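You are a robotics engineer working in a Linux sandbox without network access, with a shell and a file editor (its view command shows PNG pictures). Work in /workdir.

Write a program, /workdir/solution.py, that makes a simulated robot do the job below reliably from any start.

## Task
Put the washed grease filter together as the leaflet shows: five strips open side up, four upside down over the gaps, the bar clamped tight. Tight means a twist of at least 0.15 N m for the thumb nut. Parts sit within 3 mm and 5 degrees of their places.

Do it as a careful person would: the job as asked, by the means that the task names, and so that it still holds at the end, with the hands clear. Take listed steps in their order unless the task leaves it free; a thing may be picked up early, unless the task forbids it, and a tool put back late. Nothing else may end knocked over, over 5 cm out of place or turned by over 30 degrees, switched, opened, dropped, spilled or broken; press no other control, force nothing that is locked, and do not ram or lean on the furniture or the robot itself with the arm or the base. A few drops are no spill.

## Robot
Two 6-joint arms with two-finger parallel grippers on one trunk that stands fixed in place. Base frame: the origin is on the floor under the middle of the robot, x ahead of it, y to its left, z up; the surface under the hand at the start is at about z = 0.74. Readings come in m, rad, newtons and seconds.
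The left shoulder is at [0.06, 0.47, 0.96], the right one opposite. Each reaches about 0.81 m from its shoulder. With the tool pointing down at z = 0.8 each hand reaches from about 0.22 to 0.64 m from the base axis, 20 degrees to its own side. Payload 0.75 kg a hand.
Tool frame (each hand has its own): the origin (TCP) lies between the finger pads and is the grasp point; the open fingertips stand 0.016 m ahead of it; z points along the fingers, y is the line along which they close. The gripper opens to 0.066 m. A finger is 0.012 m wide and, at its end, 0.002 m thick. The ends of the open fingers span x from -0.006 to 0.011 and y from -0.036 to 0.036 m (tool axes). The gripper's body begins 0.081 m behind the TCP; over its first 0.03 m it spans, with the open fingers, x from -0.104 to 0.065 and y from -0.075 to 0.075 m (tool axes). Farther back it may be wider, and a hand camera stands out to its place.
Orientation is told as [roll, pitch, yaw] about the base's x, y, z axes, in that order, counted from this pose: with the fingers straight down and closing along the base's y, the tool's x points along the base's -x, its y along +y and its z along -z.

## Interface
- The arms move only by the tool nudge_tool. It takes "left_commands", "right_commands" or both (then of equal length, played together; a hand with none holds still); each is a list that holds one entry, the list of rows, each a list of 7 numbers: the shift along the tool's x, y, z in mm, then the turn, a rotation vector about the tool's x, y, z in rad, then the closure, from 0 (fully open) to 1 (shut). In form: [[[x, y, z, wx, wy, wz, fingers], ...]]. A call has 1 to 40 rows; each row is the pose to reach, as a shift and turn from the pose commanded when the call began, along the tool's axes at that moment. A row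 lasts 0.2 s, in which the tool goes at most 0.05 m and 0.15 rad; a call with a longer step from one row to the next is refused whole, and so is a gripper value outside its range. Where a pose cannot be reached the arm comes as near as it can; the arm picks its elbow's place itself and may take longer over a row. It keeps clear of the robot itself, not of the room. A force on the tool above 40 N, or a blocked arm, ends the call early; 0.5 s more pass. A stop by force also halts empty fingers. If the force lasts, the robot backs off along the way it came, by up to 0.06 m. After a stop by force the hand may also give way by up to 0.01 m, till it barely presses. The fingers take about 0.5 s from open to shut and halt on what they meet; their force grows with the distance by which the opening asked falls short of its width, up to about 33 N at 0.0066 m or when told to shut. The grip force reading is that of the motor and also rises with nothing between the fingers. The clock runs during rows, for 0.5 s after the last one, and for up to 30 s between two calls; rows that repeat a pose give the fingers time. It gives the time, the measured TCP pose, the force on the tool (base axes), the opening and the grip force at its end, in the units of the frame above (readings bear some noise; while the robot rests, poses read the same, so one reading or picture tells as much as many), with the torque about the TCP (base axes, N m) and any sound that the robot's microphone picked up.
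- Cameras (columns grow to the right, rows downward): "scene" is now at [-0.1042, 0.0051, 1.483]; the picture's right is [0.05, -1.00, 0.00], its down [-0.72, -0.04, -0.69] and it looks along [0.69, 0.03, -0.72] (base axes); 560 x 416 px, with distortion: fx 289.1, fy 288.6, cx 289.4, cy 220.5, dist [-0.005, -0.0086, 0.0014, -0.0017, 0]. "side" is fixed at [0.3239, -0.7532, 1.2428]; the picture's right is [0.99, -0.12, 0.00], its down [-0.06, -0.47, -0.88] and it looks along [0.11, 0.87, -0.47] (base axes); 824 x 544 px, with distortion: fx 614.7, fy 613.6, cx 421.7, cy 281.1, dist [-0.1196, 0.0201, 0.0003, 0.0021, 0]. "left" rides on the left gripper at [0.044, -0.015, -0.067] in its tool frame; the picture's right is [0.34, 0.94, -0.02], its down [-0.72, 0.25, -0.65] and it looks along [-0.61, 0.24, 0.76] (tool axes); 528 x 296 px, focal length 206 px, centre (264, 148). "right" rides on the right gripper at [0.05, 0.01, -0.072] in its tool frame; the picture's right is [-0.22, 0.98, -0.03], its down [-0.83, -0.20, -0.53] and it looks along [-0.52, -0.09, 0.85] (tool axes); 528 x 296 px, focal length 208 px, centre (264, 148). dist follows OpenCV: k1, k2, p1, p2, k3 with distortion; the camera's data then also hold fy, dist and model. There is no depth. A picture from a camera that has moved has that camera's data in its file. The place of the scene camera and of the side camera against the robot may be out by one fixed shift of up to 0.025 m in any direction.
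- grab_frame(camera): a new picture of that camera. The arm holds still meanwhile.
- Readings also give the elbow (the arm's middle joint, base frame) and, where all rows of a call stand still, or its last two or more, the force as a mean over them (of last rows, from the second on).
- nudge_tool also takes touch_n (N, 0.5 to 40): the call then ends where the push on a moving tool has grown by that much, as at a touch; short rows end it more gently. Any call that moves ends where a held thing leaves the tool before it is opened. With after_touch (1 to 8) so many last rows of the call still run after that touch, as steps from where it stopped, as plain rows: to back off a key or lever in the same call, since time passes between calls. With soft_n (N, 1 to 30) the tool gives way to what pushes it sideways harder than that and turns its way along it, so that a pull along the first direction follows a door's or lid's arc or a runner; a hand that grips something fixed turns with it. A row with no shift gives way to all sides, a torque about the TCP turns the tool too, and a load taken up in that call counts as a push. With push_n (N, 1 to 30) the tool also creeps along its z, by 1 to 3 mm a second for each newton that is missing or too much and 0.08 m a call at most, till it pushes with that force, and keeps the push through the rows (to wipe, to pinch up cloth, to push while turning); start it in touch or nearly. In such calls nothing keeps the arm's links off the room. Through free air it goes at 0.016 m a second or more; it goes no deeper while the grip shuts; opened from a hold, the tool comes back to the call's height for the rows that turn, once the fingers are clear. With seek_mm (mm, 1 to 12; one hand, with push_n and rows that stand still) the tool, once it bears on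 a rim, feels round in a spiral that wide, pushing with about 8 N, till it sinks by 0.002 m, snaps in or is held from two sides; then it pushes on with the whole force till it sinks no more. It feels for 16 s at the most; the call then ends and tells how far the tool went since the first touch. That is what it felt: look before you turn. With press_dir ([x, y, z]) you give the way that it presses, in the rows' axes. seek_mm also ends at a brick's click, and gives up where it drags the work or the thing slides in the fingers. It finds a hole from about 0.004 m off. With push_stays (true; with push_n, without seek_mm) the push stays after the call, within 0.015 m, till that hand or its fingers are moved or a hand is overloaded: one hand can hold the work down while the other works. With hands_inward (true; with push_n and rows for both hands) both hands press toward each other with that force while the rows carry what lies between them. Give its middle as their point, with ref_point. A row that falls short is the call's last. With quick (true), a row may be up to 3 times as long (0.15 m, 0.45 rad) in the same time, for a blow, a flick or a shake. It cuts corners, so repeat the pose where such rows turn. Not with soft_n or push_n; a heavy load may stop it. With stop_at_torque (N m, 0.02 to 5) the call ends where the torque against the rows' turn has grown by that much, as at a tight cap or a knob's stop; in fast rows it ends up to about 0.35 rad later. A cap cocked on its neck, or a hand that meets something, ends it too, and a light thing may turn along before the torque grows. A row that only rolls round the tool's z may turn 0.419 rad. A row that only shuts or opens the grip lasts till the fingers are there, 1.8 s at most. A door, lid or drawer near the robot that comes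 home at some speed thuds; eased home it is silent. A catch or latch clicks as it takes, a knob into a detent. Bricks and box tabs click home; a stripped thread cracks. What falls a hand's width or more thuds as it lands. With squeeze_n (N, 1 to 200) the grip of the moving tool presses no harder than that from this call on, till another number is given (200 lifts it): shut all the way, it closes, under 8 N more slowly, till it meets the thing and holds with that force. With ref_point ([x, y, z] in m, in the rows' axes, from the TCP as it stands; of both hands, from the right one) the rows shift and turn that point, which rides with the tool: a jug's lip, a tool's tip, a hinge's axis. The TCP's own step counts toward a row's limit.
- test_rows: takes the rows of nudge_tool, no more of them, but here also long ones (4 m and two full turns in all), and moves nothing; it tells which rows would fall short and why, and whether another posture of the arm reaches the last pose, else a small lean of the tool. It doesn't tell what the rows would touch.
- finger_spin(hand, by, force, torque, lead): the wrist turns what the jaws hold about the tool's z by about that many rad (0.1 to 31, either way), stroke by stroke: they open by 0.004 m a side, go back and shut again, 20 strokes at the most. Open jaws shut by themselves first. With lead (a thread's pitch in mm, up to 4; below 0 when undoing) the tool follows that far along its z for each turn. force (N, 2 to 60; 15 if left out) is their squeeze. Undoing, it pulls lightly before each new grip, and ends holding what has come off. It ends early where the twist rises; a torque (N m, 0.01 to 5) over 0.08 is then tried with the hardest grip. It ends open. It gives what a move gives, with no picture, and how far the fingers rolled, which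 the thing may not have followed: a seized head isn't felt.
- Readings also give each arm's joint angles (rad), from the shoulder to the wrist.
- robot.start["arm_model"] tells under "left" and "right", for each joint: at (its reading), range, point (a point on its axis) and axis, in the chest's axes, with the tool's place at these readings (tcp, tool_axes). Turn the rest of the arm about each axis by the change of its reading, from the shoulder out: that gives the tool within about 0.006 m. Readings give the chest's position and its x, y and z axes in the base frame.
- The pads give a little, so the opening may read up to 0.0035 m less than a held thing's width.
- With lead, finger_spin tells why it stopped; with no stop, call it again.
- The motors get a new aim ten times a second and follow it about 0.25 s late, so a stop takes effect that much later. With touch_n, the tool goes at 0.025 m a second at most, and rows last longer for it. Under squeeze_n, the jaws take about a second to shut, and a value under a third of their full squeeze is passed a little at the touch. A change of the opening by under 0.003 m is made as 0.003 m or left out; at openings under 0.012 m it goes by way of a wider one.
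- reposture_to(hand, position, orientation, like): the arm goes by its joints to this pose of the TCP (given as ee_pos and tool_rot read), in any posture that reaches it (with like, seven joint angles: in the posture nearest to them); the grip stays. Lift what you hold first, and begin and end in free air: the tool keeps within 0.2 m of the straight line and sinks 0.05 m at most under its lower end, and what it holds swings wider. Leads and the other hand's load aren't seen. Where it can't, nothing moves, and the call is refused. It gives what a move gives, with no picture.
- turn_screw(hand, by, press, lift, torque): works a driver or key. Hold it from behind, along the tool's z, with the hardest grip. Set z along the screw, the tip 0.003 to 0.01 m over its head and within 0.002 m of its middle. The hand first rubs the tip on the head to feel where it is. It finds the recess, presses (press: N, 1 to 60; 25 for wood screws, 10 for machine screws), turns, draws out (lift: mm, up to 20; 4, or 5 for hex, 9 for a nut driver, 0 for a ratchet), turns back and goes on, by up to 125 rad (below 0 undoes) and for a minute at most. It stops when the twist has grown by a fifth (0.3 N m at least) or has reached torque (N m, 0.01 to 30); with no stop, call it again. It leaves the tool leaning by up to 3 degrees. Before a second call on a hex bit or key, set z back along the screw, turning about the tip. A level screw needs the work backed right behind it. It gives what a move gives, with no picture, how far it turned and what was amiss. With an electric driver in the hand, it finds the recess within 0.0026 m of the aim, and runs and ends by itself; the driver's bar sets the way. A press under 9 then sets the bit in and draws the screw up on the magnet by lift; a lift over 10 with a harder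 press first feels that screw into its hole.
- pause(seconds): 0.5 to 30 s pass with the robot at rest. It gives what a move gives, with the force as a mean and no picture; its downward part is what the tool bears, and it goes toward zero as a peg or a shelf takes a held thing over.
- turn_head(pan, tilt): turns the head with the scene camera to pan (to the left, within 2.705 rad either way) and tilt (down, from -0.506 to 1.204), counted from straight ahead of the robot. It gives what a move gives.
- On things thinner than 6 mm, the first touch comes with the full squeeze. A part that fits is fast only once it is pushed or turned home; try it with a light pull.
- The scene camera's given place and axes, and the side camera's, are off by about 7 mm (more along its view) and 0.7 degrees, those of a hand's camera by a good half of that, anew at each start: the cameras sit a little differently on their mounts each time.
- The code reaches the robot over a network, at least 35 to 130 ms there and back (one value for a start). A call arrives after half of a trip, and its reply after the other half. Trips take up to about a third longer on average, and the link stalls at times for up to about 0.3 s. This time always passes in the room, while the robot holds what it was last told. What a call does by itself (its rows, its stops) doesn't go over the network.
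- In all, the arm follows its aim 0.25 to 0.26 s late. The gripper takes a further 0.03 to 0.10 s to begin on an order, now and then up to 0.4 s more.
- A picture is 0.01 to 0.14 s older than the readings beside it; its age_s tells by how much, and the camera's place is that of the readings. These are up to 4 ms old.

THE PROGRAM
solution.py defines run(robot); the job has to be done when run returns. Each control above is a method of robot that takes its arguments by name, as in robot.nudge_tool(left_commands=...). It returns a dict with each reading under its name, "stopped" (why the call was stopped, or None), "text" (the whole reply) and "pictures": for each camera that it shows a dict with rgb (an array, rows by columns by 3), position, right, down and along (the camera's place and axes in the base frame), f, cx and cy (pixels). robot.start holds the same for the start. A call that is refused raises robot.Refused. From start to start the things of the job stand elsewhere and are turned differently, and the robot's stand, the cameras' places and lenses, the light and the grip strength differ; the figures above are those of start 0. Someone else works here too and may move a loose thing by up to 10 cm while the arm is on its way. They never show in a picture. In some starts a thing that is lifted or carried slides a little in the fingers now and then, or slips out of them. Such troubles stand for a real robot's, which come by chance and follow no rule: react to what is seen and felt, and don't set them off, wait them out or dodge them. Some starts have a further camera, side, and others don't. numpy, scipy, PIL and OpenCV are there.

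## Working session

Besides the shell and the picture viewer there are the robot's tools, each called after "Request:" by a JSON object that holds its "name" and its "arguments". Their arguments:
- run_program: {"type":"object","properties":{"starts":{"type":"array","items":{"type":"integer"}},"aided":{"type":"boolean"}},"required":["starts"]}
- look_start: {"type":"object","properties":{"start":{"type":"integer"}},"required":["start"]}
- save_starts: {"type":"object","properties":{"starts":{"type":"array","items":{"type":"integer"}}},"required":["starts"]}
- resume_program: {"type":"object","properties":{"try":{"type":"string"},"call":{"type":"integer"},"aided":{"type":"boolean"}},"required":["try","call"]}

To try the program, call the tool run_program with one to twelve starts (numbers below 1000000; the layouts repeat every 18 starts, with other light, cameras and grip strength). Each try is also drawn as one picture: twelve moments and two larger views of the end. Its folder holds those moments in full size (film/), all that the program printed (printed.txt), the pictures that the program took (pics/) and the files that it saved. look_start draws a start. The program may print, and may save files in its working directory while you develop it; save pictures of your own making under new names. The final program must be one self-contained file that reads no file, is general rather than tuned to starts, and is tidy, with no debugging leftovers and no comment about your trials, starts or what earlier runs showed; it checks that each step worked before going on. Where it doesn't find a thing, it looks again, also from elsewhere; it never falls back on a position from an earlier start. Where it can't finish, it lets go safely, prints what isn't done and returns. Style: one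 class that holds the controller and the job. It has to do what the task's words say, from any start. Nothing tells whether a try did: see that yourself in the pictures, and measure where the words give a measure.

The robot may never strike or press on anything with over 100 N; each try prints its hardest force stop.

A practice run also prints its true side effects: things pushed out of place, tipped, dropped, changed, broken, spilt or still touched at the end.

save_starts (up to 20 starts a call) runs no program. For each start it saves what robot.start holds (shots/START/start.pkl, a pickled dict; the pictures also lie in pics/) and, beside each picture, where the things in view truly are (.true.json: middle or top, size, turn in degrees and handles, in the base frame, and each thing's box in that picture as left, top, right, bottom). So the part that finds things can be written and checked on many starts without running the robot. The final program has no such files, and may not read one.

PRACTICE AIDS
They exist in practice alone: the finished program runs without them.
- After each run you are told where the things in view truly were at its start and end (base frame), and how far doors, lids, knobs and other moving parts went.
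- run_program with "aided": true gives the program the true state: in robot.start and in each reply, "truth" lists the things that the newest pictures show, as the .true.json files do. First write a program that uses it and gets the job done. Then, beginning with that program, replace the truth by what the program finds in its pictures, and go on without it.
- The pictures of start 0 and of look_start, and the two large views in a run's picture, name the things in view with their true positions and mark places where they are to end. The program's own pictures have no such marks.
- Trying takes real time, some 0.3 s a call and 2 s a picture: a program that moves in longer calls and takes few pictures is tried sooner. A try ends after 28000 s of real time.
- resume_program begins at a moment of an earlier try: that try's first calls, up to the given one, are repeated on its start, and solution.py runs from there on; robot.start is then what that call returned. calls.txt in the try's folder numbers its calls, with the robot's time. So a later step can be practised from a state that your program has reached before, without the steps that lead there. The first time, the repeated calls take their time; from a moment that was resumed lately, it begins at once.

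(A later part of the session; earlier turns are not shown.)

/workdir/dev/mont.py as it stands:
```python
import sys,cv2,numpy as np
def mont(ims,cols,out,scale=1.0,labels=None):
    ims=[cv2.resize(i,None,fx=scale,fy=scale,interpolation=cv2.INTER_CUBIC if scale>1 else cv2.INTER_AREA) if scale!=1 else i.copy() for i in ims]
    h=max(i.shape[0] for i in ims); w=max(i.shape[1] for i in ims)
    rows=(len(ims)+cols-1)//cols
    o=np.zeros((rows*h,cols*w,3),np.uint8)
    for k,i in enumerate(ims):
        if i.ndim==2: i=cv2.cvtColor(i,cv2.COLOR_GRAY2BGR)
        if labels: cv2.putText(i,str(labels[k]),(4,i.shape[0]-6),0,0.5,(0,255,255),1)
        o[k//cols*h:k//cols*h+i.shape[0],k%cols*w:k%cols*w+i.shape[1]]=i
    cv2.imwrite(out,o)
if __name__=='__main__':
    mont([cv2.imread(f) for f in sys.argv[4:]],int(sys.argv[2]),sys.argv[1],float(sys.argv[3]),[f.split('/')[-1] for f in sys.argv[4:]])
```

```bash
cd /workdir; cat src/c_job.py; cat dev/lib.py; cat dev/ctx.sh; ls runs/022_start16 | head -50; cut -c1-200 runs/022_start16/printed.txt | head -230
```

```text
class Setback(Exception):
    """A step did not work out; the job looks again and goes on from what it finds."""


class FilterAssembly:
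    def __init__(self, robot):
        self.robot, self.reading = robot, robot.start
        self.arms = {}
        for hand in HANDS:
            read_pose = self.read_pose(hand)
            mount = inverse(read_pose) @ view_of(robot.start["pictures"][hand]).pose
            self.arms[hand] = Record(chain=chain_of(robot.start, hand), told_mount=mount, mount=mount,
                                     offsets=np.zeros(6), command=read_pose, closure=0.0,
                                     bias=np.zeros(6), lead=np.zeros(6), fingers=None,
                                     part=None, grasp=None, hold=None, origin=None)
        self.size = self.level = self.frame = self.board = self.kinds = None
        self.parts, self.seats, self.phantoms, self.mishaps = [], [], [], []

    # ------------------------------------------------------------ readings

    def read_pose(self, hand):
        rotation = Rotation.from_euler("xyz", self.reading[f"{hand}_tool_rot"]).as_matrix()
        return rigid(rotation, self.reading[f"{hand}_ee_pos"]) @ DOWN

    def angles(self, hand, pose=None):
        near = np.array(self.reading[f"{hand}_joint angles"])[JOINTS]
        return backward(self.arms[hand].chain, self.read_pose(hand) if pose is None else pose, near)

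    def tool(self, hand):
        """Where the tool truly is."""
        arm = self.arms[hand]
        return forward(arm.chain, self.angles(hand) + arm.offsets)

    def nearest_hand(self, pose):
        return "left" if pose[1, 3] > 0 else "right"

    def gap(self, hand):
        return self.reading[f"{hand}_finger_gap"]

    def look(self, hand):
        """A new picture of a hand's camera, with the hands blanked out."""
        arm = self.arms[hand]
        view = view_of(self.robot.grab_frame(camera=hand)["pictures"][hand])
        view.hand, view.angles = hand, self.angles(hand, view.pose @ inverse(arm.told_mount))
        view.tool = forward(arm.chain, view.angles + arm.offsets)
        view.pose = view.tool @ arm.mount
        blank_out(view, [apply(view.tool, hull) for hull in finger_hulls(self.gap(hand))])
        blank_out(view, [apply(self.tool(OTHER[hand]), hull)
                         for hull in finger_hulls(self.gap(OTHER[hand])) + body_hulls()])
        return view

    def look_with_both(self):
        return [self.look(hand) for hand in HANDS]

    # ------------------------------------------------------------ calibration

    def calibrate_fingers(self, hand):
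        arm, view = self.arms[hand], self.look(hand)
        view.pose, view.free[:] = arm.told_mount, 1
        fit = fit_fingers(view, self.gap(hand))
        if fit.score < 0.55:
            raise Setback(f"the {hand} camera doesn't show its fingers clearly")
        arm.mount = arm.fingers = inverse(fit.pose) @ arm.told_mount

    def spot_frame(self, view, level, sizes):
        """The best fit of the frame anywhere in one view, and its size."""
        plan = plan_view([view], ((0.15, 0.8), (-0.45, 0.55)), level + FRAME.top, 0.003)
        fits = [(search([view], frame_shape(size), shift(z=level) @ pose,
                        spread(0.01, 0.008, 0.01, 0.03), draws=500), size)
                for size in sizes for pose in rectangles(plan, size * FRAME.x, size * FRAME.y, 8)]
        return max(fits, key=lambda entry: entry[0].score * (entry[0].count > 90))

    def adjust(self, views, guess):
        """Fits joint offsets, camera mounts and the frame to its sightings; gives each view the
        spread within which it should show the frame."""
        scales = np.r_[np.tile(np.r_[0.02, 0.02, 0.02, 0.05, 0.04, 0.05, [0.0005] * 3, [0.005] * 3], 2),
                       0.02, 0.02, 0.015, 0.02, 0.03]

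        def assume(values):
            values = values * scales
            for arm, own in zip(self.arms.values(), values[:24].reshape(2, 12)):
                arm.offsets = own[:6]
                arm.mount = shift(*TIP) @ from_vector(own[6:]) @ shift(*-TIP) @ arm.fingers
            self.frame.pose = guess.pose @ shift(*values[24:27]) @ turn(z=values[27])
            self.size = guess.size + values[28]
            for view in views:
                arm = self.arms[view.hand]
                view.pose = forward(arm.chain, view.angles + arm.offsets) @ arm.mount
            poses = np.array([inverse(view.pose) @ self.frame.pose for view in views])
            poses[:, :3, 3] /= self.size
            return poses

        def misfits(values):
            rows = [values]
            for view, pose in zip(views, assume(values)):
                if view.sighting:
                    miss = view.sighting.weight @ to_vector(inverse(view.sighting.pose) @ pose)
                    view.misfit = norm(miss)
                    rows.append(miss * np.sqrt(np.log1p(miss @ miss / 16) * 16 / (miss @ miss)))
            return np.concatenate(rows)

        result = least_squares(misfits, guess.values, ftol=1e-3, max_nfev=12)
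        guess.values = result.x
        root = np.linalg.cholesky(np.linalg.inv(result.jac.T @ result.jac))
        varied = np.array([assume(result.x + 0.1 * column) for column in root.T])
        for k, (view, pose) in enumerate(zip(views, assume(result.x))):
            moves = 10 * np.array([to_vector(inverse(pose) @ other) for other in varied[:, k]]).T
            moves = np.c_[moves, 1.5 * self.play(view, self.frame.pose)]
            view.root = np.linalg.cholesky(moves @ moves.T)
        self.frame.shape = frame_shape(self.size)

    def play(self, view, pose):
        """How far what calibration leaves over may shift a pose seen in this view."""
        wrist = view.pose @ inverse(self.arms[view.hand].mount) @ shift(z=-WRIST)
        return adjoint(inverse(pose) @ wrist) @ spread(0.0004, 0.0004, 0.002, 0.003)

    def sight_frame(self, view, draws):
        fit = search([view], self.frame.shape, self.frame.pose, view.root, draws=draws)
        view.sighting, view.score = None, fit.score * (fit.count > 100)
        if view.score > 0.6:
            play = self.play(view, fit.pose)
            covariance = np.linalg.inv(fit.information + np.eye(6)) + play @ play.T
            pose = inverse(view.pose) @ fit.pose
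            pose[:3, 3] /= self.size
            view.sighting = Record(pose=pose, weight=np.linalg.inv(np.linalg.cholesky(covariance)))

    def calibrate(self, views):
        guess = Record(pose=self.frame.pose, size=self.size, values=np.zeros(29))
        for view in views:
            view.sighting = None
        for trusted, draws in ((1, 5000), (4, 2000), (None, 600), (None, 100)):
            self.adjust(views, guess)
            for view in views:
                self.sight_frame(view, draws)
            if draws == 5000: DEBUG(np.array([view.score for view in views]))  #D
            for hand in HANDS if trusted else ():
                own = sorted((view for view in views if view.hand == hand), key=lambda v: -v.score)
                for view in own[trusted:]:
                    view.sighting = None
        self.adjust(views, guess)
        for hand in HANDS:
            if sum(view.hand == hand and view.misfit < 6 for view in views if view.sighting) < 6:
                raise Setback(f"the {hand} camera's sightings of the frame don't agree")
        DEBUG('misfit', np.array([v.misfit if v.sighting else -1 for v in views]).round(1), 'size', self.size)  #D
import sys,time,pickle,glob,os
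sys.path.insert(0,'/workdir/dev')
from mont import mont
exec(compile(''.join(open(f).read() for f in sorted(glob.glob('/workdir/src/*.py'))),'core','exec'))
np.set_printoptions(precision=2,suppress=True,linewidth=200)
cv2.setNumThreads(1)
def load(run):
    L=pickle.load(open(f'/workdir/runs/{run}/log.pkl','rb')); P=[]
    for o in L[1:]:
        if 'taken' in o and o.get('pictures'):
            (c,p),=o['pictures'].items(); P.append(dict(cam=c,tag=o['tag'],pic=p,o=o,img=p['rgb'][...,::-1].copy()))
    return L,P
def bgr(v):
    return np.uint8(255*cv2.cvtColor(v.lab/np.float32([1,1.5,1.5]),cv2.COLOR_Lab2BGR).clip(0,1))
COL=[(0,255,0),(255,255,0),(0,0,255),(255,0,255),(0,255,255),(255,128,0)]
def draw(v,items,sc=2,mask=True):
    im=cv2.resize(bgr(v),None,fx=sc,fy=sc,interpolation=cv2.INTER_CUBIC)
    if mask:
        cs,_=cv2.findContours(cv2.resize(v.free,im.shape[1::-1],interpolation=0),cv2.RETR_LIST,cv2.CHAIN_APPROX_NONE); cv2.drawContours(im,cs,-1,(200,80,80),1)
    for k,p in enumerate(items):
        P=edge_samples(v,p.shape,p.pose,[o for o in items if o is not p],max(2.5,5/sc))[0]
        for u in (pixels_of(v,apply(p.pose,P))+0.5)*sc-0.5: cv2.circle(im,tuple(np.rint(u*16).astype(int)),8,COL[k%6],-1,cv2.LINE_AA,4)
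    return im
def rd(o,h): return rigid(Rotation.from_euler('xyz',o[h+'_tool_rot']).as_matrix(),o[h+'_ee_pos'])@DOWN

import json
def shot(k):
    return pickle.load(open(f'/workdir/shots/{k}/start.pkl','rb')), json.load(open(f'/workdir/shots/{k}/pics/000_scene.true.json'))
DEBUG=print
class Fake:
    def __init__(s,L): s.start=L[0]
    def grab_frame(s,camera): return s.next
def replay(run):
    L,P=load(run); r=Fake(L); J=FilterAssembly(r)
    def look(p):
        J.reading=r.next=p['o']; return J.look(p['cam'])
    return L,P,J,r,look
def calibrated(k):
    L,P,J,r,look=replay(f'005_start{k}'); J.arms,J.size,J.frame,J.level=pickle.load(open(f'/workdir/dev/cal{k}.pkl','rb'))
    return L,P,J,r,look
def tpose(t):
    T=shift(*t['centre'])@turn(z=np.radians(t['yaw']))
    if t['name']=='baffle strip': return T@turn(z=np.pi/2)@turn(x=np.pi*(t['tilt']>90))
    if t['name'] in('clamp bar','filter frame','thumb nut'): T[2,3]=t['foot_top_z'][0]
    return T
def crop(v,items,c,w,h,sc):
    im=draw(v,items,sc,False); u=np.int32(pixels_of(v,np.array(c))*sc); im=cv2.copyMakeBorder(im,h,h,w,w,0)
    return im[max(0,u[1]+h//2):u[1]+h+h//2,max(0,u[0]+w//2):u[0]+w+w//2]
def ba(G,make,free,items,root,its=10):
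    """items: Record(v,size,pose,expected,others)"""
    for it in range(its):
        w=1.5 if it<3 else 0.8
        Hs=np.eye(len(free))*1e4; bs=np.zeros(len(free)); sc=[]
        sh0=make(1.0); shs=[]
        for k in free:
            setattr(G,k,getattr(G,k)+1e-5); shs.append((make(1.0).edges-sh0.edges)/1e-5); setattr(G,k,getattr(G,k)-1e-5)
        for e in items:
            sh=make(e.size); f=refine([e.v],sh,e.pose,root,e.others,expected=e.expected,widths=(w,)); e.pose=f.pose
            if f.count<8: continue
            sc.append(f.score)
            P,D,_=edge_samples(e.v,sh,e.pose,e.others,3); u,n=edge_normals(e.v,e.pose,P,D); off,st=edge_peaks(e.v,u,n,np.ceil(2.5*w+1))
            vo=st*np.exp(-.5*(off/w)**2); t=vo.sum(1); y=(vo*off).sum(1)/(t+1e-9); W=t/(t+.25)
            C=inverse(e.v.pose)@e.pose; S=apply(C,P); sl=n*e.v.focal/S[:,2:]; sl=np.c_[sl,-(sl*S[:,:2]).sum(1)/S[:,2]]@C[:3,:3]; Jc=np.c_[sl,np.cross(P,sl)]
            A=sh.edges[:,0]; B=sh.edges[:,1]-A; tt=(((P[:,None]-A)*B).sum(2)/(B*B).sum(1)).clip(0,1); d=norm(A+tt[...,None]*B-P[:,None]); i=d.argmin(1); tt=tt[np.arange(len(P)),i][:,None]; W=W*(d.min(1)<1e-6)
            Gm=np.array([((s[i,0]*(1-tt)+s[i,1]*tt)*e.size*sl).sum(1) for s in shs]).T
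            Ai=np.linalg.inv((Jc.T*W)@Jc+np.linalg.inv(root@root.T)); Bm=(Gm.T*W)@Jc
            Hs+=(Gm.T*W)@Gm-Bm@Ai@Bm.T; bs+=(Gm.T*W)@y-Bm@Ai@((Jc.T*W)@y)
        for k,x in zip(free,np.linalg.solve(Hs,bs)): setattr(G,k,getattr(G,k)+1.5*x)
        if it in(0,its//2,its-1): print(round(np.mean(sc),3),' '.join(f'{k}={getattr(G,k)*1000:.2f}' for k in free))
def commands(L,h):
    c=rd(L[0],h)
    for o in L:
        kw=o.get('kw',{})
        if o.get('call')=='reposture_to' and kw['hand']==h: c=rd({h+'_tool_rot':kw['orientation'],h+'_ee_pos':kw['position']},h)
        if h+'_commands' in kw and o['call']=='nudge_tool':
            c=c@from_vector(np.array(kw[h+'_commands'][0][-1][:6])/np.repeat([1000,1],3))
            if o['stopped']: c=rd(o,h)
        yield o,c
def recal(run):
    L,P,J,r,look=replay(run); J.arms,J.size,J.frame,J.level=pickle.load(open(f'/workdir/runs/{run}/cal.pkl','rb'))
    J.kinds,J.seats=kinds_of(J.size),seats_of(J.size); J.frame.kind=J.kinds['frame']; J.frame.shape=J.frame.kind.shape
    for p in P: p['i']=[k for k,o in enumerate(L) if o is p['o']][0]
    return L,P,J,r,look
def state(run,call,log=None):
    L,P,J,r,look=log or recal(run); st=pickle.load(open(f'/workdir/runs/{run}/state{call}.pkl','rb')); T=st['things']
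    for p in T: p.kind=J.kinds[p.name]; p.shape=p.kind.shape
    J.frame,J.parts,J.board=T[0],T[1:],st['board']
    for s,(i,d) in zip(J.seats,st['seats']): s.part,(s.turned,s.twist)=None if i is None else T[i],d
    return L,P,J,r,look
def truths(k):
    T={}
    for f in glob.glob(f'/workdir/shots/{k}/pics/*.true.json'):
        for t in json.load(open(f))['things']: T[t['name'],tuple(t['centre'])]=t
    return list(T.values())

def pics(P,a,b): return [p for p in P if a<=p['i']<=b]
#!/bin/bash
# ctx.sh run_start call : the move that led to the setback at call
awk -v c="at call $2\$" '/^MOVE|^SCREW/{buf=""} {buf=buf"\n"$0} $0~c{print buf; exit}' /workdir/runs/$1/printed.txt | grep -v -E "^ *$|   [lunb] 0" | cut -c1-120
cal.pkl
calls.txt
film
film.png
log.pkl
pics
printed.txt
solution.py
state130.pkl
state157.pkl
state186.pkl
state224.pkl
state303.pkl
state308.pkl
state312.pkl
state316.pkl
state342.pkl
state374.pkl
state391.pkl
state422.pkl
state494.pkl
state568.pkl
state642.pkl
state716.pkl
state790.pkl
[0.77 0.75 0.74 0.75 0.75 0.76 0.77 0.76 0.76 0.74 0.73 0.75 0.74 0.72 0.76 0.76 0.76 0.76]
misfit [0.8 1.  0.4 0.6 0.4 0.5 0.6 0.3 0.4 0.2 0.6 0.4 0.7 0.4 0.6 0.5 0.7 0.5] size 0.9231389202727986
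   refind [0.64 0.64 0.28 0.41 0.27 0.31 0.24]
   frame 0.64 1242 [0.  0.  0.1]
stock
   l 0.83 err [ 4.1  0.3 -0.4] tilt 0/0
   l 0.83 err [ 2.4  0.6 -0.4] tilt 0/0
   l 0.82 err [ 4.2  1.7 -0.4] tilt 0/0
   n 0.78 err [ 4.6  2.2 -0.8] tilt 0/0
   u 0.78 err [-2.8 -0.6 -0.4] tilt 0/180
   l 0.76 err [ 1.7  0.8 -0.4] tilt 0/0
   u 0.73 err [-4.6 -0.8 -0.5] tilt 0/180
   u 0.67 err [-4.9 -1.1 -0.4] tilt 0/180
   b 0.67 err [-1.1  2.2 -0.9] tilt 0/0
   u 0.66 err [-2.7  1.2 -0.5] tilt 0/180
   n 0.65 err [-4.   2.2 -0.2] tilt 0/0
   l 0.60 err [-2.6  2.7 14.1] tilt 7/180
restock
   l 0.85 err [ 3.8  2.1 -0.5] tilt 0/0
   n 0.84 err [ 4.6  1.6 -0.9] tilt 0/0
   l 0.83 err [ 4.1  0.3 -0.4] tilt 0/0
   l 0.83 err [ 2.4  0.6 -0.4] tilt 0/0
   u 0.77 err [-3.4 -0.7 -0.5] tilt 0/180
   n 0.76 err [-4.9  2.1 -0.2] tilt 0/0
   l 0.76 err [ 1.7  0.8 -0.4] tilt 0/0
   u 0.75 err [-5.4 -0.7 -0.4] tilt 0/180
   u 0.74 err [-4.4 -1.2 -0.5] tilt 0/180
   u 0.71 err [-2.9 -0.5 -0.9] tilt 0/180
   b 0.67 err [-1.1  2.1 -0.4] tilt 0/0
   l 0.60 err [ 5.5  3.2 -6.1] tilt 0/23
MOVE lower strip left cost 0.2 lean -0.16 [0. 0. 4.] seat 46 call 131
   found err [ 1.8  0.3 -0.7] tilt 0/0 0.79 0.79 moved 0.6
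   settle 1 [-0.3  0.5 -0.9]
   down [ 0.3 -0.6 -0.7]
   gap 28.4 of 29.4 32.4
   frame 0.70 578 [-0.5 -0.   1.5]
   own 359 [0.2 0.6 1.3]
   hold 0.77 [  1.2   0.6  -0.   50.6 -24.4   1.6] err [ 0.1  0.8 -0.8] tilt 3/1
   settle 4 [0.3 0.3 0.6 0.3 0.3 0.8]
   in [ 1.6 -0.2  1.1] [-8.9, 10.0, 1.8]
   in [ 0.6 -1.3  3.4] [-11.3, 11.5, 4.2]
   frame 0.68 899 [-2.  -0.6  5.8]
   seated 0.84 [-0.2 -0.2 -0.2 -0.7  0.   1.3] TRUE [-1.9 -1.1 11. ]
MOVE lower strip left cost 1.0 lean 0.32 [-14.   0.   4.] seat 0 call 158
   found err [ 2.7  0.8 -0.7] tilt 0/0 0.82 0.82 moved 0.5
   settle 2 [ 0.7 -0.9  0.7]
   down [ 0.4 -1.6  0.7]
   gap 28.4 of 29.4 33.1
   frame 0.71 635 [ 0.4 -0.2  0.3]
   own 432 [0.  0.1 0.1]
   hold 0.75 [  0.   -0.5   0.  -13.7   8.6  -4.5] err [-0.4  0.1  0.1] tilt 0/1
   settle 4 [0.2 0.1 1.4 0.1 0.7 1.7]
   in [1.3 0.3 1.9] [-9.1, 11.5, 1.4]
   in [ 0.4 -1.   3.7] [-10.0, 12.4, 4.0]
   frame 0.67 894 [-1.4 -0.   5.1]
   seated 0.79 [-0.2 -0.2 -0.   1.4  0.2  2.2] TRUE [-1.1 -0.8 11. ]
   seated 0.84 [-0.3 -0.3 -0.3 -0.2  0.8  1.9] TRUE [-1.8 -0.4 11. ]
MOVE lower strip left cost 1.0 lean 0.00 [  0. -14.   4.] seat 92 call 187
   found err [ 3.9  0.7 -1.1] tilt 0/0 0.81 0.81 moved 0.8
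   settle 2 [ 0.5 -1.2  1.2]
   down [ 0.9 -1.7  1.1]
   gap 0.7 of 1.3 32.2
   frame 0.68 556 [-0.5 -0.6 -1.3]
   own 357 [0.  0.5 1.8]
   hold 0.81 [ 4.8 -0.3  1.  -6.1 -8.6  0.8] err [-4.3 -0.1 -1.4] tilt 1/0
   settle 4 [0.5 0.3 0.2 0.5 0.2 0.7]
   in [ 1.9 -0.2  4.6] [-7.6, 6.7, 3.6]
   in [ 1.9 -2.7 12.2] [-13.4, 10.0, 11.5]
   frame 0.65 579 [-2.  -2.   0.3]
   own 360 [-0.1  0.3  1.8]
   hold 0.80 [  1.   -0.5   0.5   0.1 -90.9  -8.6] err [-5.5 -0.9 -2.7] tilt 6/9
   settle 3 [-0.3 -0.6  1.3 -0.4 -0.3  2. ]
   in [ 0.8 -0.2  3.9] [-10.5, 7.8, 1.0]
   in [ 0.5 -2.7 11.8] [-14.5, 9.6, 9.1]
   frame 0.66 582 [-0.2 -0.7 -1.9]
   own 363 [-0.   0.5  2.4]
   hold 0.81 [   2.9   -0.3   -2.2    8.5 -146.3   -2.7] err [-8.5 -1.  -2. ] tilt 14/15
Setback: the lower strip has turned too far in the fingers
   at call 224
   refind [0.61 0.61 0.32 0.32 0.3  0.3  0.32]
   frame 0.61 1159 [-0.  0.  0.]
   seated 0.76 [ 0.1  0.6 -0.3  1.8  1.5 -3.7] TRUE [-0.1 -1.  11. ]
   seated 0.83 [-0.7  0.2 -0.1  3.3  0.8  0.4] TRUE [ 0.2 -0.6 11. ]
stock
   l 0.89 err [ 3.   0.2 -0.4] tilt 0/0
   l 0.86 err [ 3.8  2.5 -0.6] tilt 0/0
   n 0.85 err [ 4.1  1.7 -0.8] tilt 0/0
   u 0.83 err [-4.6 -0.2 -1.2] tilt 0/180
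   u 0.78 err [-5.2 -1.4 -0.7] tilt 0/180
   b 0.74 err [-0.2  2.  -0.9] tilt 0/0
   u 0.72 err [-5.5 -1.5 -0.4] tilt 0/180
   l 0.71 err [ 4.8  3.6 -6.2] tilt 0/23
   u 0.68 err [-1.8  0.7 -1.2] tilt 0/180
   n 0.61 err [-5.   1.8 -0.3] tilt 0/0
restock
   l 0.89 err [ 3.   0.2 -0.4] tilt 0/0
   l 0.89 err [ 3.9  2.7 -0.6] tilt 0/0
   n 0.88 err [ 4.6  0.9 -1.2] tilt 0/0
   u 0.83 err [-4.6 -0.2 -1.2] tilt 0/180
   n 0.81 err [-5.1  1.5 -1.2] tilt 0/0
   u 0.80 err [-5.3 -1.2 -1.2] tilt 0/180
   b 0.74 err [-0.2  2.  -0.9] tilt 0/0
   u 0.73 err [-5.4 -1.3 -0.4] tilt 0/180
   u 0.68 err [-1.8  0.7 -1.2] tilt 0/180
   l 0.66 err [-0.7  3.1 16.5] tilt 12/0
MOVE lower strip left cost 1.0 lean 0.00 [  0. -14.   4.] seat 92 call 304
   found err [ 0.8 -1.3 -3.4] tilt 0/0 0.91 0.91 moved 20.4
MOVE lower strip left cost 2.5 lean 0.00 [ 0. 14.  8.] seat 92 call 309
   found err [4.8 3.  3. ] tilt 2/0 0.75 0.75 moved 8.7
MOVE lower strip left cost 1.4 lean 0.16 [-14. -14.   4.] seat 92 call 313
   found err [ 1.4 -1.2 -3.4] tilt 0/0 0.91 0.91 moved 8.4
MOVE lower strip left cost 2.5 lean 0.00 [ 0. 14.  8.] seat 92 call 317
   found err [ 1.4 -1.3 -3.4] tilt 0/0 0.92 0.92 moved 0.1
   settle 1 [-0.8 -0.  -1.5]
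   down [-0.8  0.1 -2.2]
   gap 0.7 of 1.3 32.9
   frame 0.67 556 [-0.8 -0.3  2. ]
   own 354 [-0.   0.4  1.6]
   hold 0.67 [-0.7 -0.6 -1.  -2.4 -4.8 -2.4] err [-0.9  0.3 -2.2] tilt 0/0
   settle 2 [ 0.4 -0.2  1.6  0.4 -0.1  0.8]
   in [ 3.3 -0.5  1.8] [-10.3, 7.9, 2.3]
   in [ 1.1 -0.8  1.4] [-11.6, 8.1, 1.8]
   frame 0.67 716 [-0.4 -0.8 -2.6]
   seated 0.82 [-0.2 -0.   0.  -1.8  0.1  0.4] TRUE [-0.1 -1.  11. ]
   UNSEATED 0.23 [-0.1  5.1  0.4 -2.3 -2.2 11.9] TRUE [45.6 -1.2 11. ]
   seated 0.83 [-0.3 -0.1  0.1 -2.8  0.2 -0.2] TRUE [-0.5 -1.2 11. ]
MOVE lower strip left cost 0.3 lean 0.16 [ 0. -0.  4.] seat 46 call 343
   found err [ 2.9  1.7 -0.7] tilt 0/0 0.83 0.83 moved 0.5
   settle 4 [0.3 0.1 1. ]
   down [ 0.1 -0.1  1.2]
   gap 28.4 of 29.4 33.0
   frame 0.73 613 [0.4 0.1 1.1]
   own 419 [0.1 0.1 0.2]
   hold 0.75 [ 0.8 -0.4 -0.7 21.7 10.3 -2.9] err [0.4 1.  0.5] tilt 1/0
   settle 5 [-2.5  1.3 -0.7 -2.5  1.3 -0.7]
   in [ 2.1 -0.1  1.7] [-9.0, 8.8, 1.4]
   in [ 0.7 -0.5  2.8] [-10.4, 9.9, 3.7]
   frame 0.62 797 [-0.8  0.5  0.9]
   seated 0.79 [-0.3  0.2 -0.2  1.   0.5  1.9] TRUE [-1.   0.1 11. ]
   seated 0.85 [-0.6  0.4 -0.3 -0.   0.8  1.8] TRUE [-1.8 -0.5 11. ]
   seated 0.79 [-0.1  0.2  0.3 -0.3 -1.2  3. ] TRUE [-1.2  0.8 11. ]
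MOVE frame left cost 0.2 lean 0.00 [121. -28.  20.] [0.46 0.06] call 375
   frame 0.70 436 [-0.5 -0.2 -0.5]
   settle 2 [ 0.9 -0.8  1.9]
   down [-0.2 -0.   1. ]
   gap 27.1 of 27.0 32.7
   frame 0.66 800 [0.2 0.6 4.3]
MOVE lower strip left cost 0.9 lean 0.32 [0. 0. 4.] seat -46 call 392
   found err [ 4.1  2.2 -0.8] tilt 0/0 0.86 0.86 moved 0.5
   settle 2 [ 0.5 -0.6  1.5]
   down [-0.2 -0.4  1. ]
   gap 28.4 of 29.4 33.2
   frame 0.71 469 [ 0.2 -0.1 -1.7]
   own 320 [ 0.1  0.1 -0.4]
   hold 0.78 [  0.3  -0.1  -0.8 -25.4  14.6   3.9] err [-1.2 -0.5  0.3] tilt 1/1
   settle 5 [ 0.5  1.  -0.7  0.5  1.2 -0.9]
   in [1.1 0.2 1.6] [-8.5, 12.2, 2.1]
   in [-0.7 -0.3  2.7] [-9.8, 13.2, 2.9]
   frame 0.65 836 [-0.4 -0.   1.8]
   seated 0.76 [-0.1  0.1 -0.1  2.4  1.  -2.1] TRUE [ 0.6  0.1 11. ]
   seated 0.84 [-0.1 -0.3  0.1  0.6  0.1  1.6] TRUE [ 0.  0. 11.]
   seated 0.79 [-0.4  0.2 -0.4  2.5  0.8  0.3] TRUE [ 0.4 -0.2 11. ]
   seated 0.93 [-0.1 -0.1 -0.3 -2.1  0.6 -1.1] TRUE [-0.1  0.7 11. ]
Setback: no loose lower strip is to be seen
   at call 422
   refind [0.56 0.56 0.32 0.3  0.31 0.28 0.31]
   frame 0.56 1083 [-0. -0. -0.]
   seated 0.75 [ 0.1 -0.3  0.2  1.3  1.   6.1] TRUE [ 0.6  0.  11. ]
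   seated 0.79 [ 0.2  0.4  0.3 -0.7  0.1  1.5] TRUE [-0.  0. 11.]
   seated 0.80 [ 0.1  0.4  0.3 -5.   0.4 -0.9] TRUE [ 0.4 -0.2 11. ]
   seated 0.79 [ 0.2 -0.   0.6 -7.7 -0.1 -1.5] TRUE [-0.1  0.8 11. ]
stock
   u 0.85 err [-3.2 -0.5 -1.8] tilt 0/180
   n 0.85 err [ 5.6  1.2 -1. ] tilt 0/0
   u 0.78 err [-3.5 -2.  -0.8] tilt 0/180
   u 0.75 err [-0.5 -0.7 -1.5] tilt 0/180
   u 0.74 err [-4.2 -2.1 -0.4] tilt 0/180
   l 0.73 err [-3.7 -1.4 13.5] tilt 3/0
   b 0.70 err [ 0.1  1.1 -0.3] tilt 0/0
   n 0.66 err [-3.6  1.1 -1.2] tilt 0/0
restock
   n 0.89 err [ 5.7  0.3 -1.3] tilt 0/0
   u 0.85 err [-3.2 -0.5 -1.8] tilt 0/180
   u 0.78 err [-3.5 -2.  -0.8] tilt 0/180
   u 0.75 err [-0.5 -0.7 -1.5] tilt 0/180
   u 0.74 err [-4.2 -2.1 -0.4] tilt 0/180
   b 0.70 err [ 0.1  1.1 -0.3] tilt 0/0
   n 0.66 err [-3.6  1.1 -1.2] tilt 0/0
   l 0.91 err [ -5.3  22.4 -15.1] tilt 0/0
Setback: neither hand can bring a lower strip to its place
   at call 494
   refind [0.6  0.6  0.34 0.29 0.31 0.32 0.35]
   frame 0.60 1096 [0.  0.  0.1]
   seated 0.75 [ 0.2 -0.2 -0.   2.2  0.9  5.4] TRUE [ 0.6  0.1 11. ]
   seated 0.79 [ 0.2  0.4  0.  -1.3 -0.1  1.1] TRUE [ 0. -0. 11.]
   seated 0.86 [ 0.   0.4  0.1 -4.8  0.5 -2.3] TRUE [ 0.4 -0.2 11. ]
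   seated 0.82 [ 0.3 -0.   0.3 -6.9  0.1 -3. ] TRUE [-0.1  0.7 11. ]
stock
   u 0.86 err [-3.2 -0.7 -2. ] tilt 0/180
   n 0.84 err [ 5.6  1.3 -1.1] tilt 0/0
   u 0.82 err [-3.9 -2.3 -0.8] tilt 0/180
   u 0.81 err [-0.1 -0.5 -1.8] tilt 0/180
   u 0.75 err [-4.6 -1.8 -0.3] tilt 0/180
   l 1.03 err [  1.8 -17.  -15.1] tilt 0/0
   b 0.74 err [-0.2  1.   0.2] tilt 0/0
   n 0.65 err [-3.1  1.1 -1.3] tilt 0/0
restock
   n 0.89 err [ 5.8  0.6 -1.5] tilt 0/0
   u 0.86 err [-3.2 -0.7 -2. ] tilt 0/180
   u 0.83 err [-4.2 -1.9 -1.1] tilt 0/180
   n 0.82 err [-4.   0.7 -1.7] tilt 0/0
   u 0.81 err [-0.1 -0.5 -1.8] tilt 0/180
   u 0.76 err [-4.1 -2.1 -0.4] tilt 0/180
   l 1.04 err [  1.8 -17.  -15.1] tilt 0/0
   b 0.74 err [-0.2  1.   0.2] tilt 0/0
Setback: neither hand can bring a lower strip to its place
   at call 568
   refind [0.58 0.58 0.33 0.31 0.28 0.31 0.3 ]
   frame 0.58 1099 [-0.  -0.  -0.1]
   seated 0.75 [ 0.2 -0.3  0.   2.2  1.   6.2] TRUE [ 0.6  0.1 11. ]
   seated 0.79 [ 0.4  0.3  0.  -1.7  0.1  2.1] TRUE [ 0.  0. 11.]
   seated 0.83 [ 0.2  0.4  0.1 -4.6  0.2  0.6] TRUE [ 0.4 -0.2 11. ]
   seated 0.77 [ 0.2  0.   0.4 -7.2  0.  -3.2] TRUE [-0.1  0.7 11. ]
stock
   n 0.85 err [ 5.4  1.1 -1.3] tilt 0/0
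   u 0.83 err [-3.2 -0.7 -2.2] tilt 0/180
   u 0.80 err [-0.2 -0.6 -2. ] tilt 0/180
   u 0.79 err [-4.1 -2.1 -0.9] tilt 0/180
   u 0.73 err [-4.7 -1.3 -0.9] tilt 0/180
   l 1.01 err [  1.7 -17.2 -15.1] tilt 0/0
```

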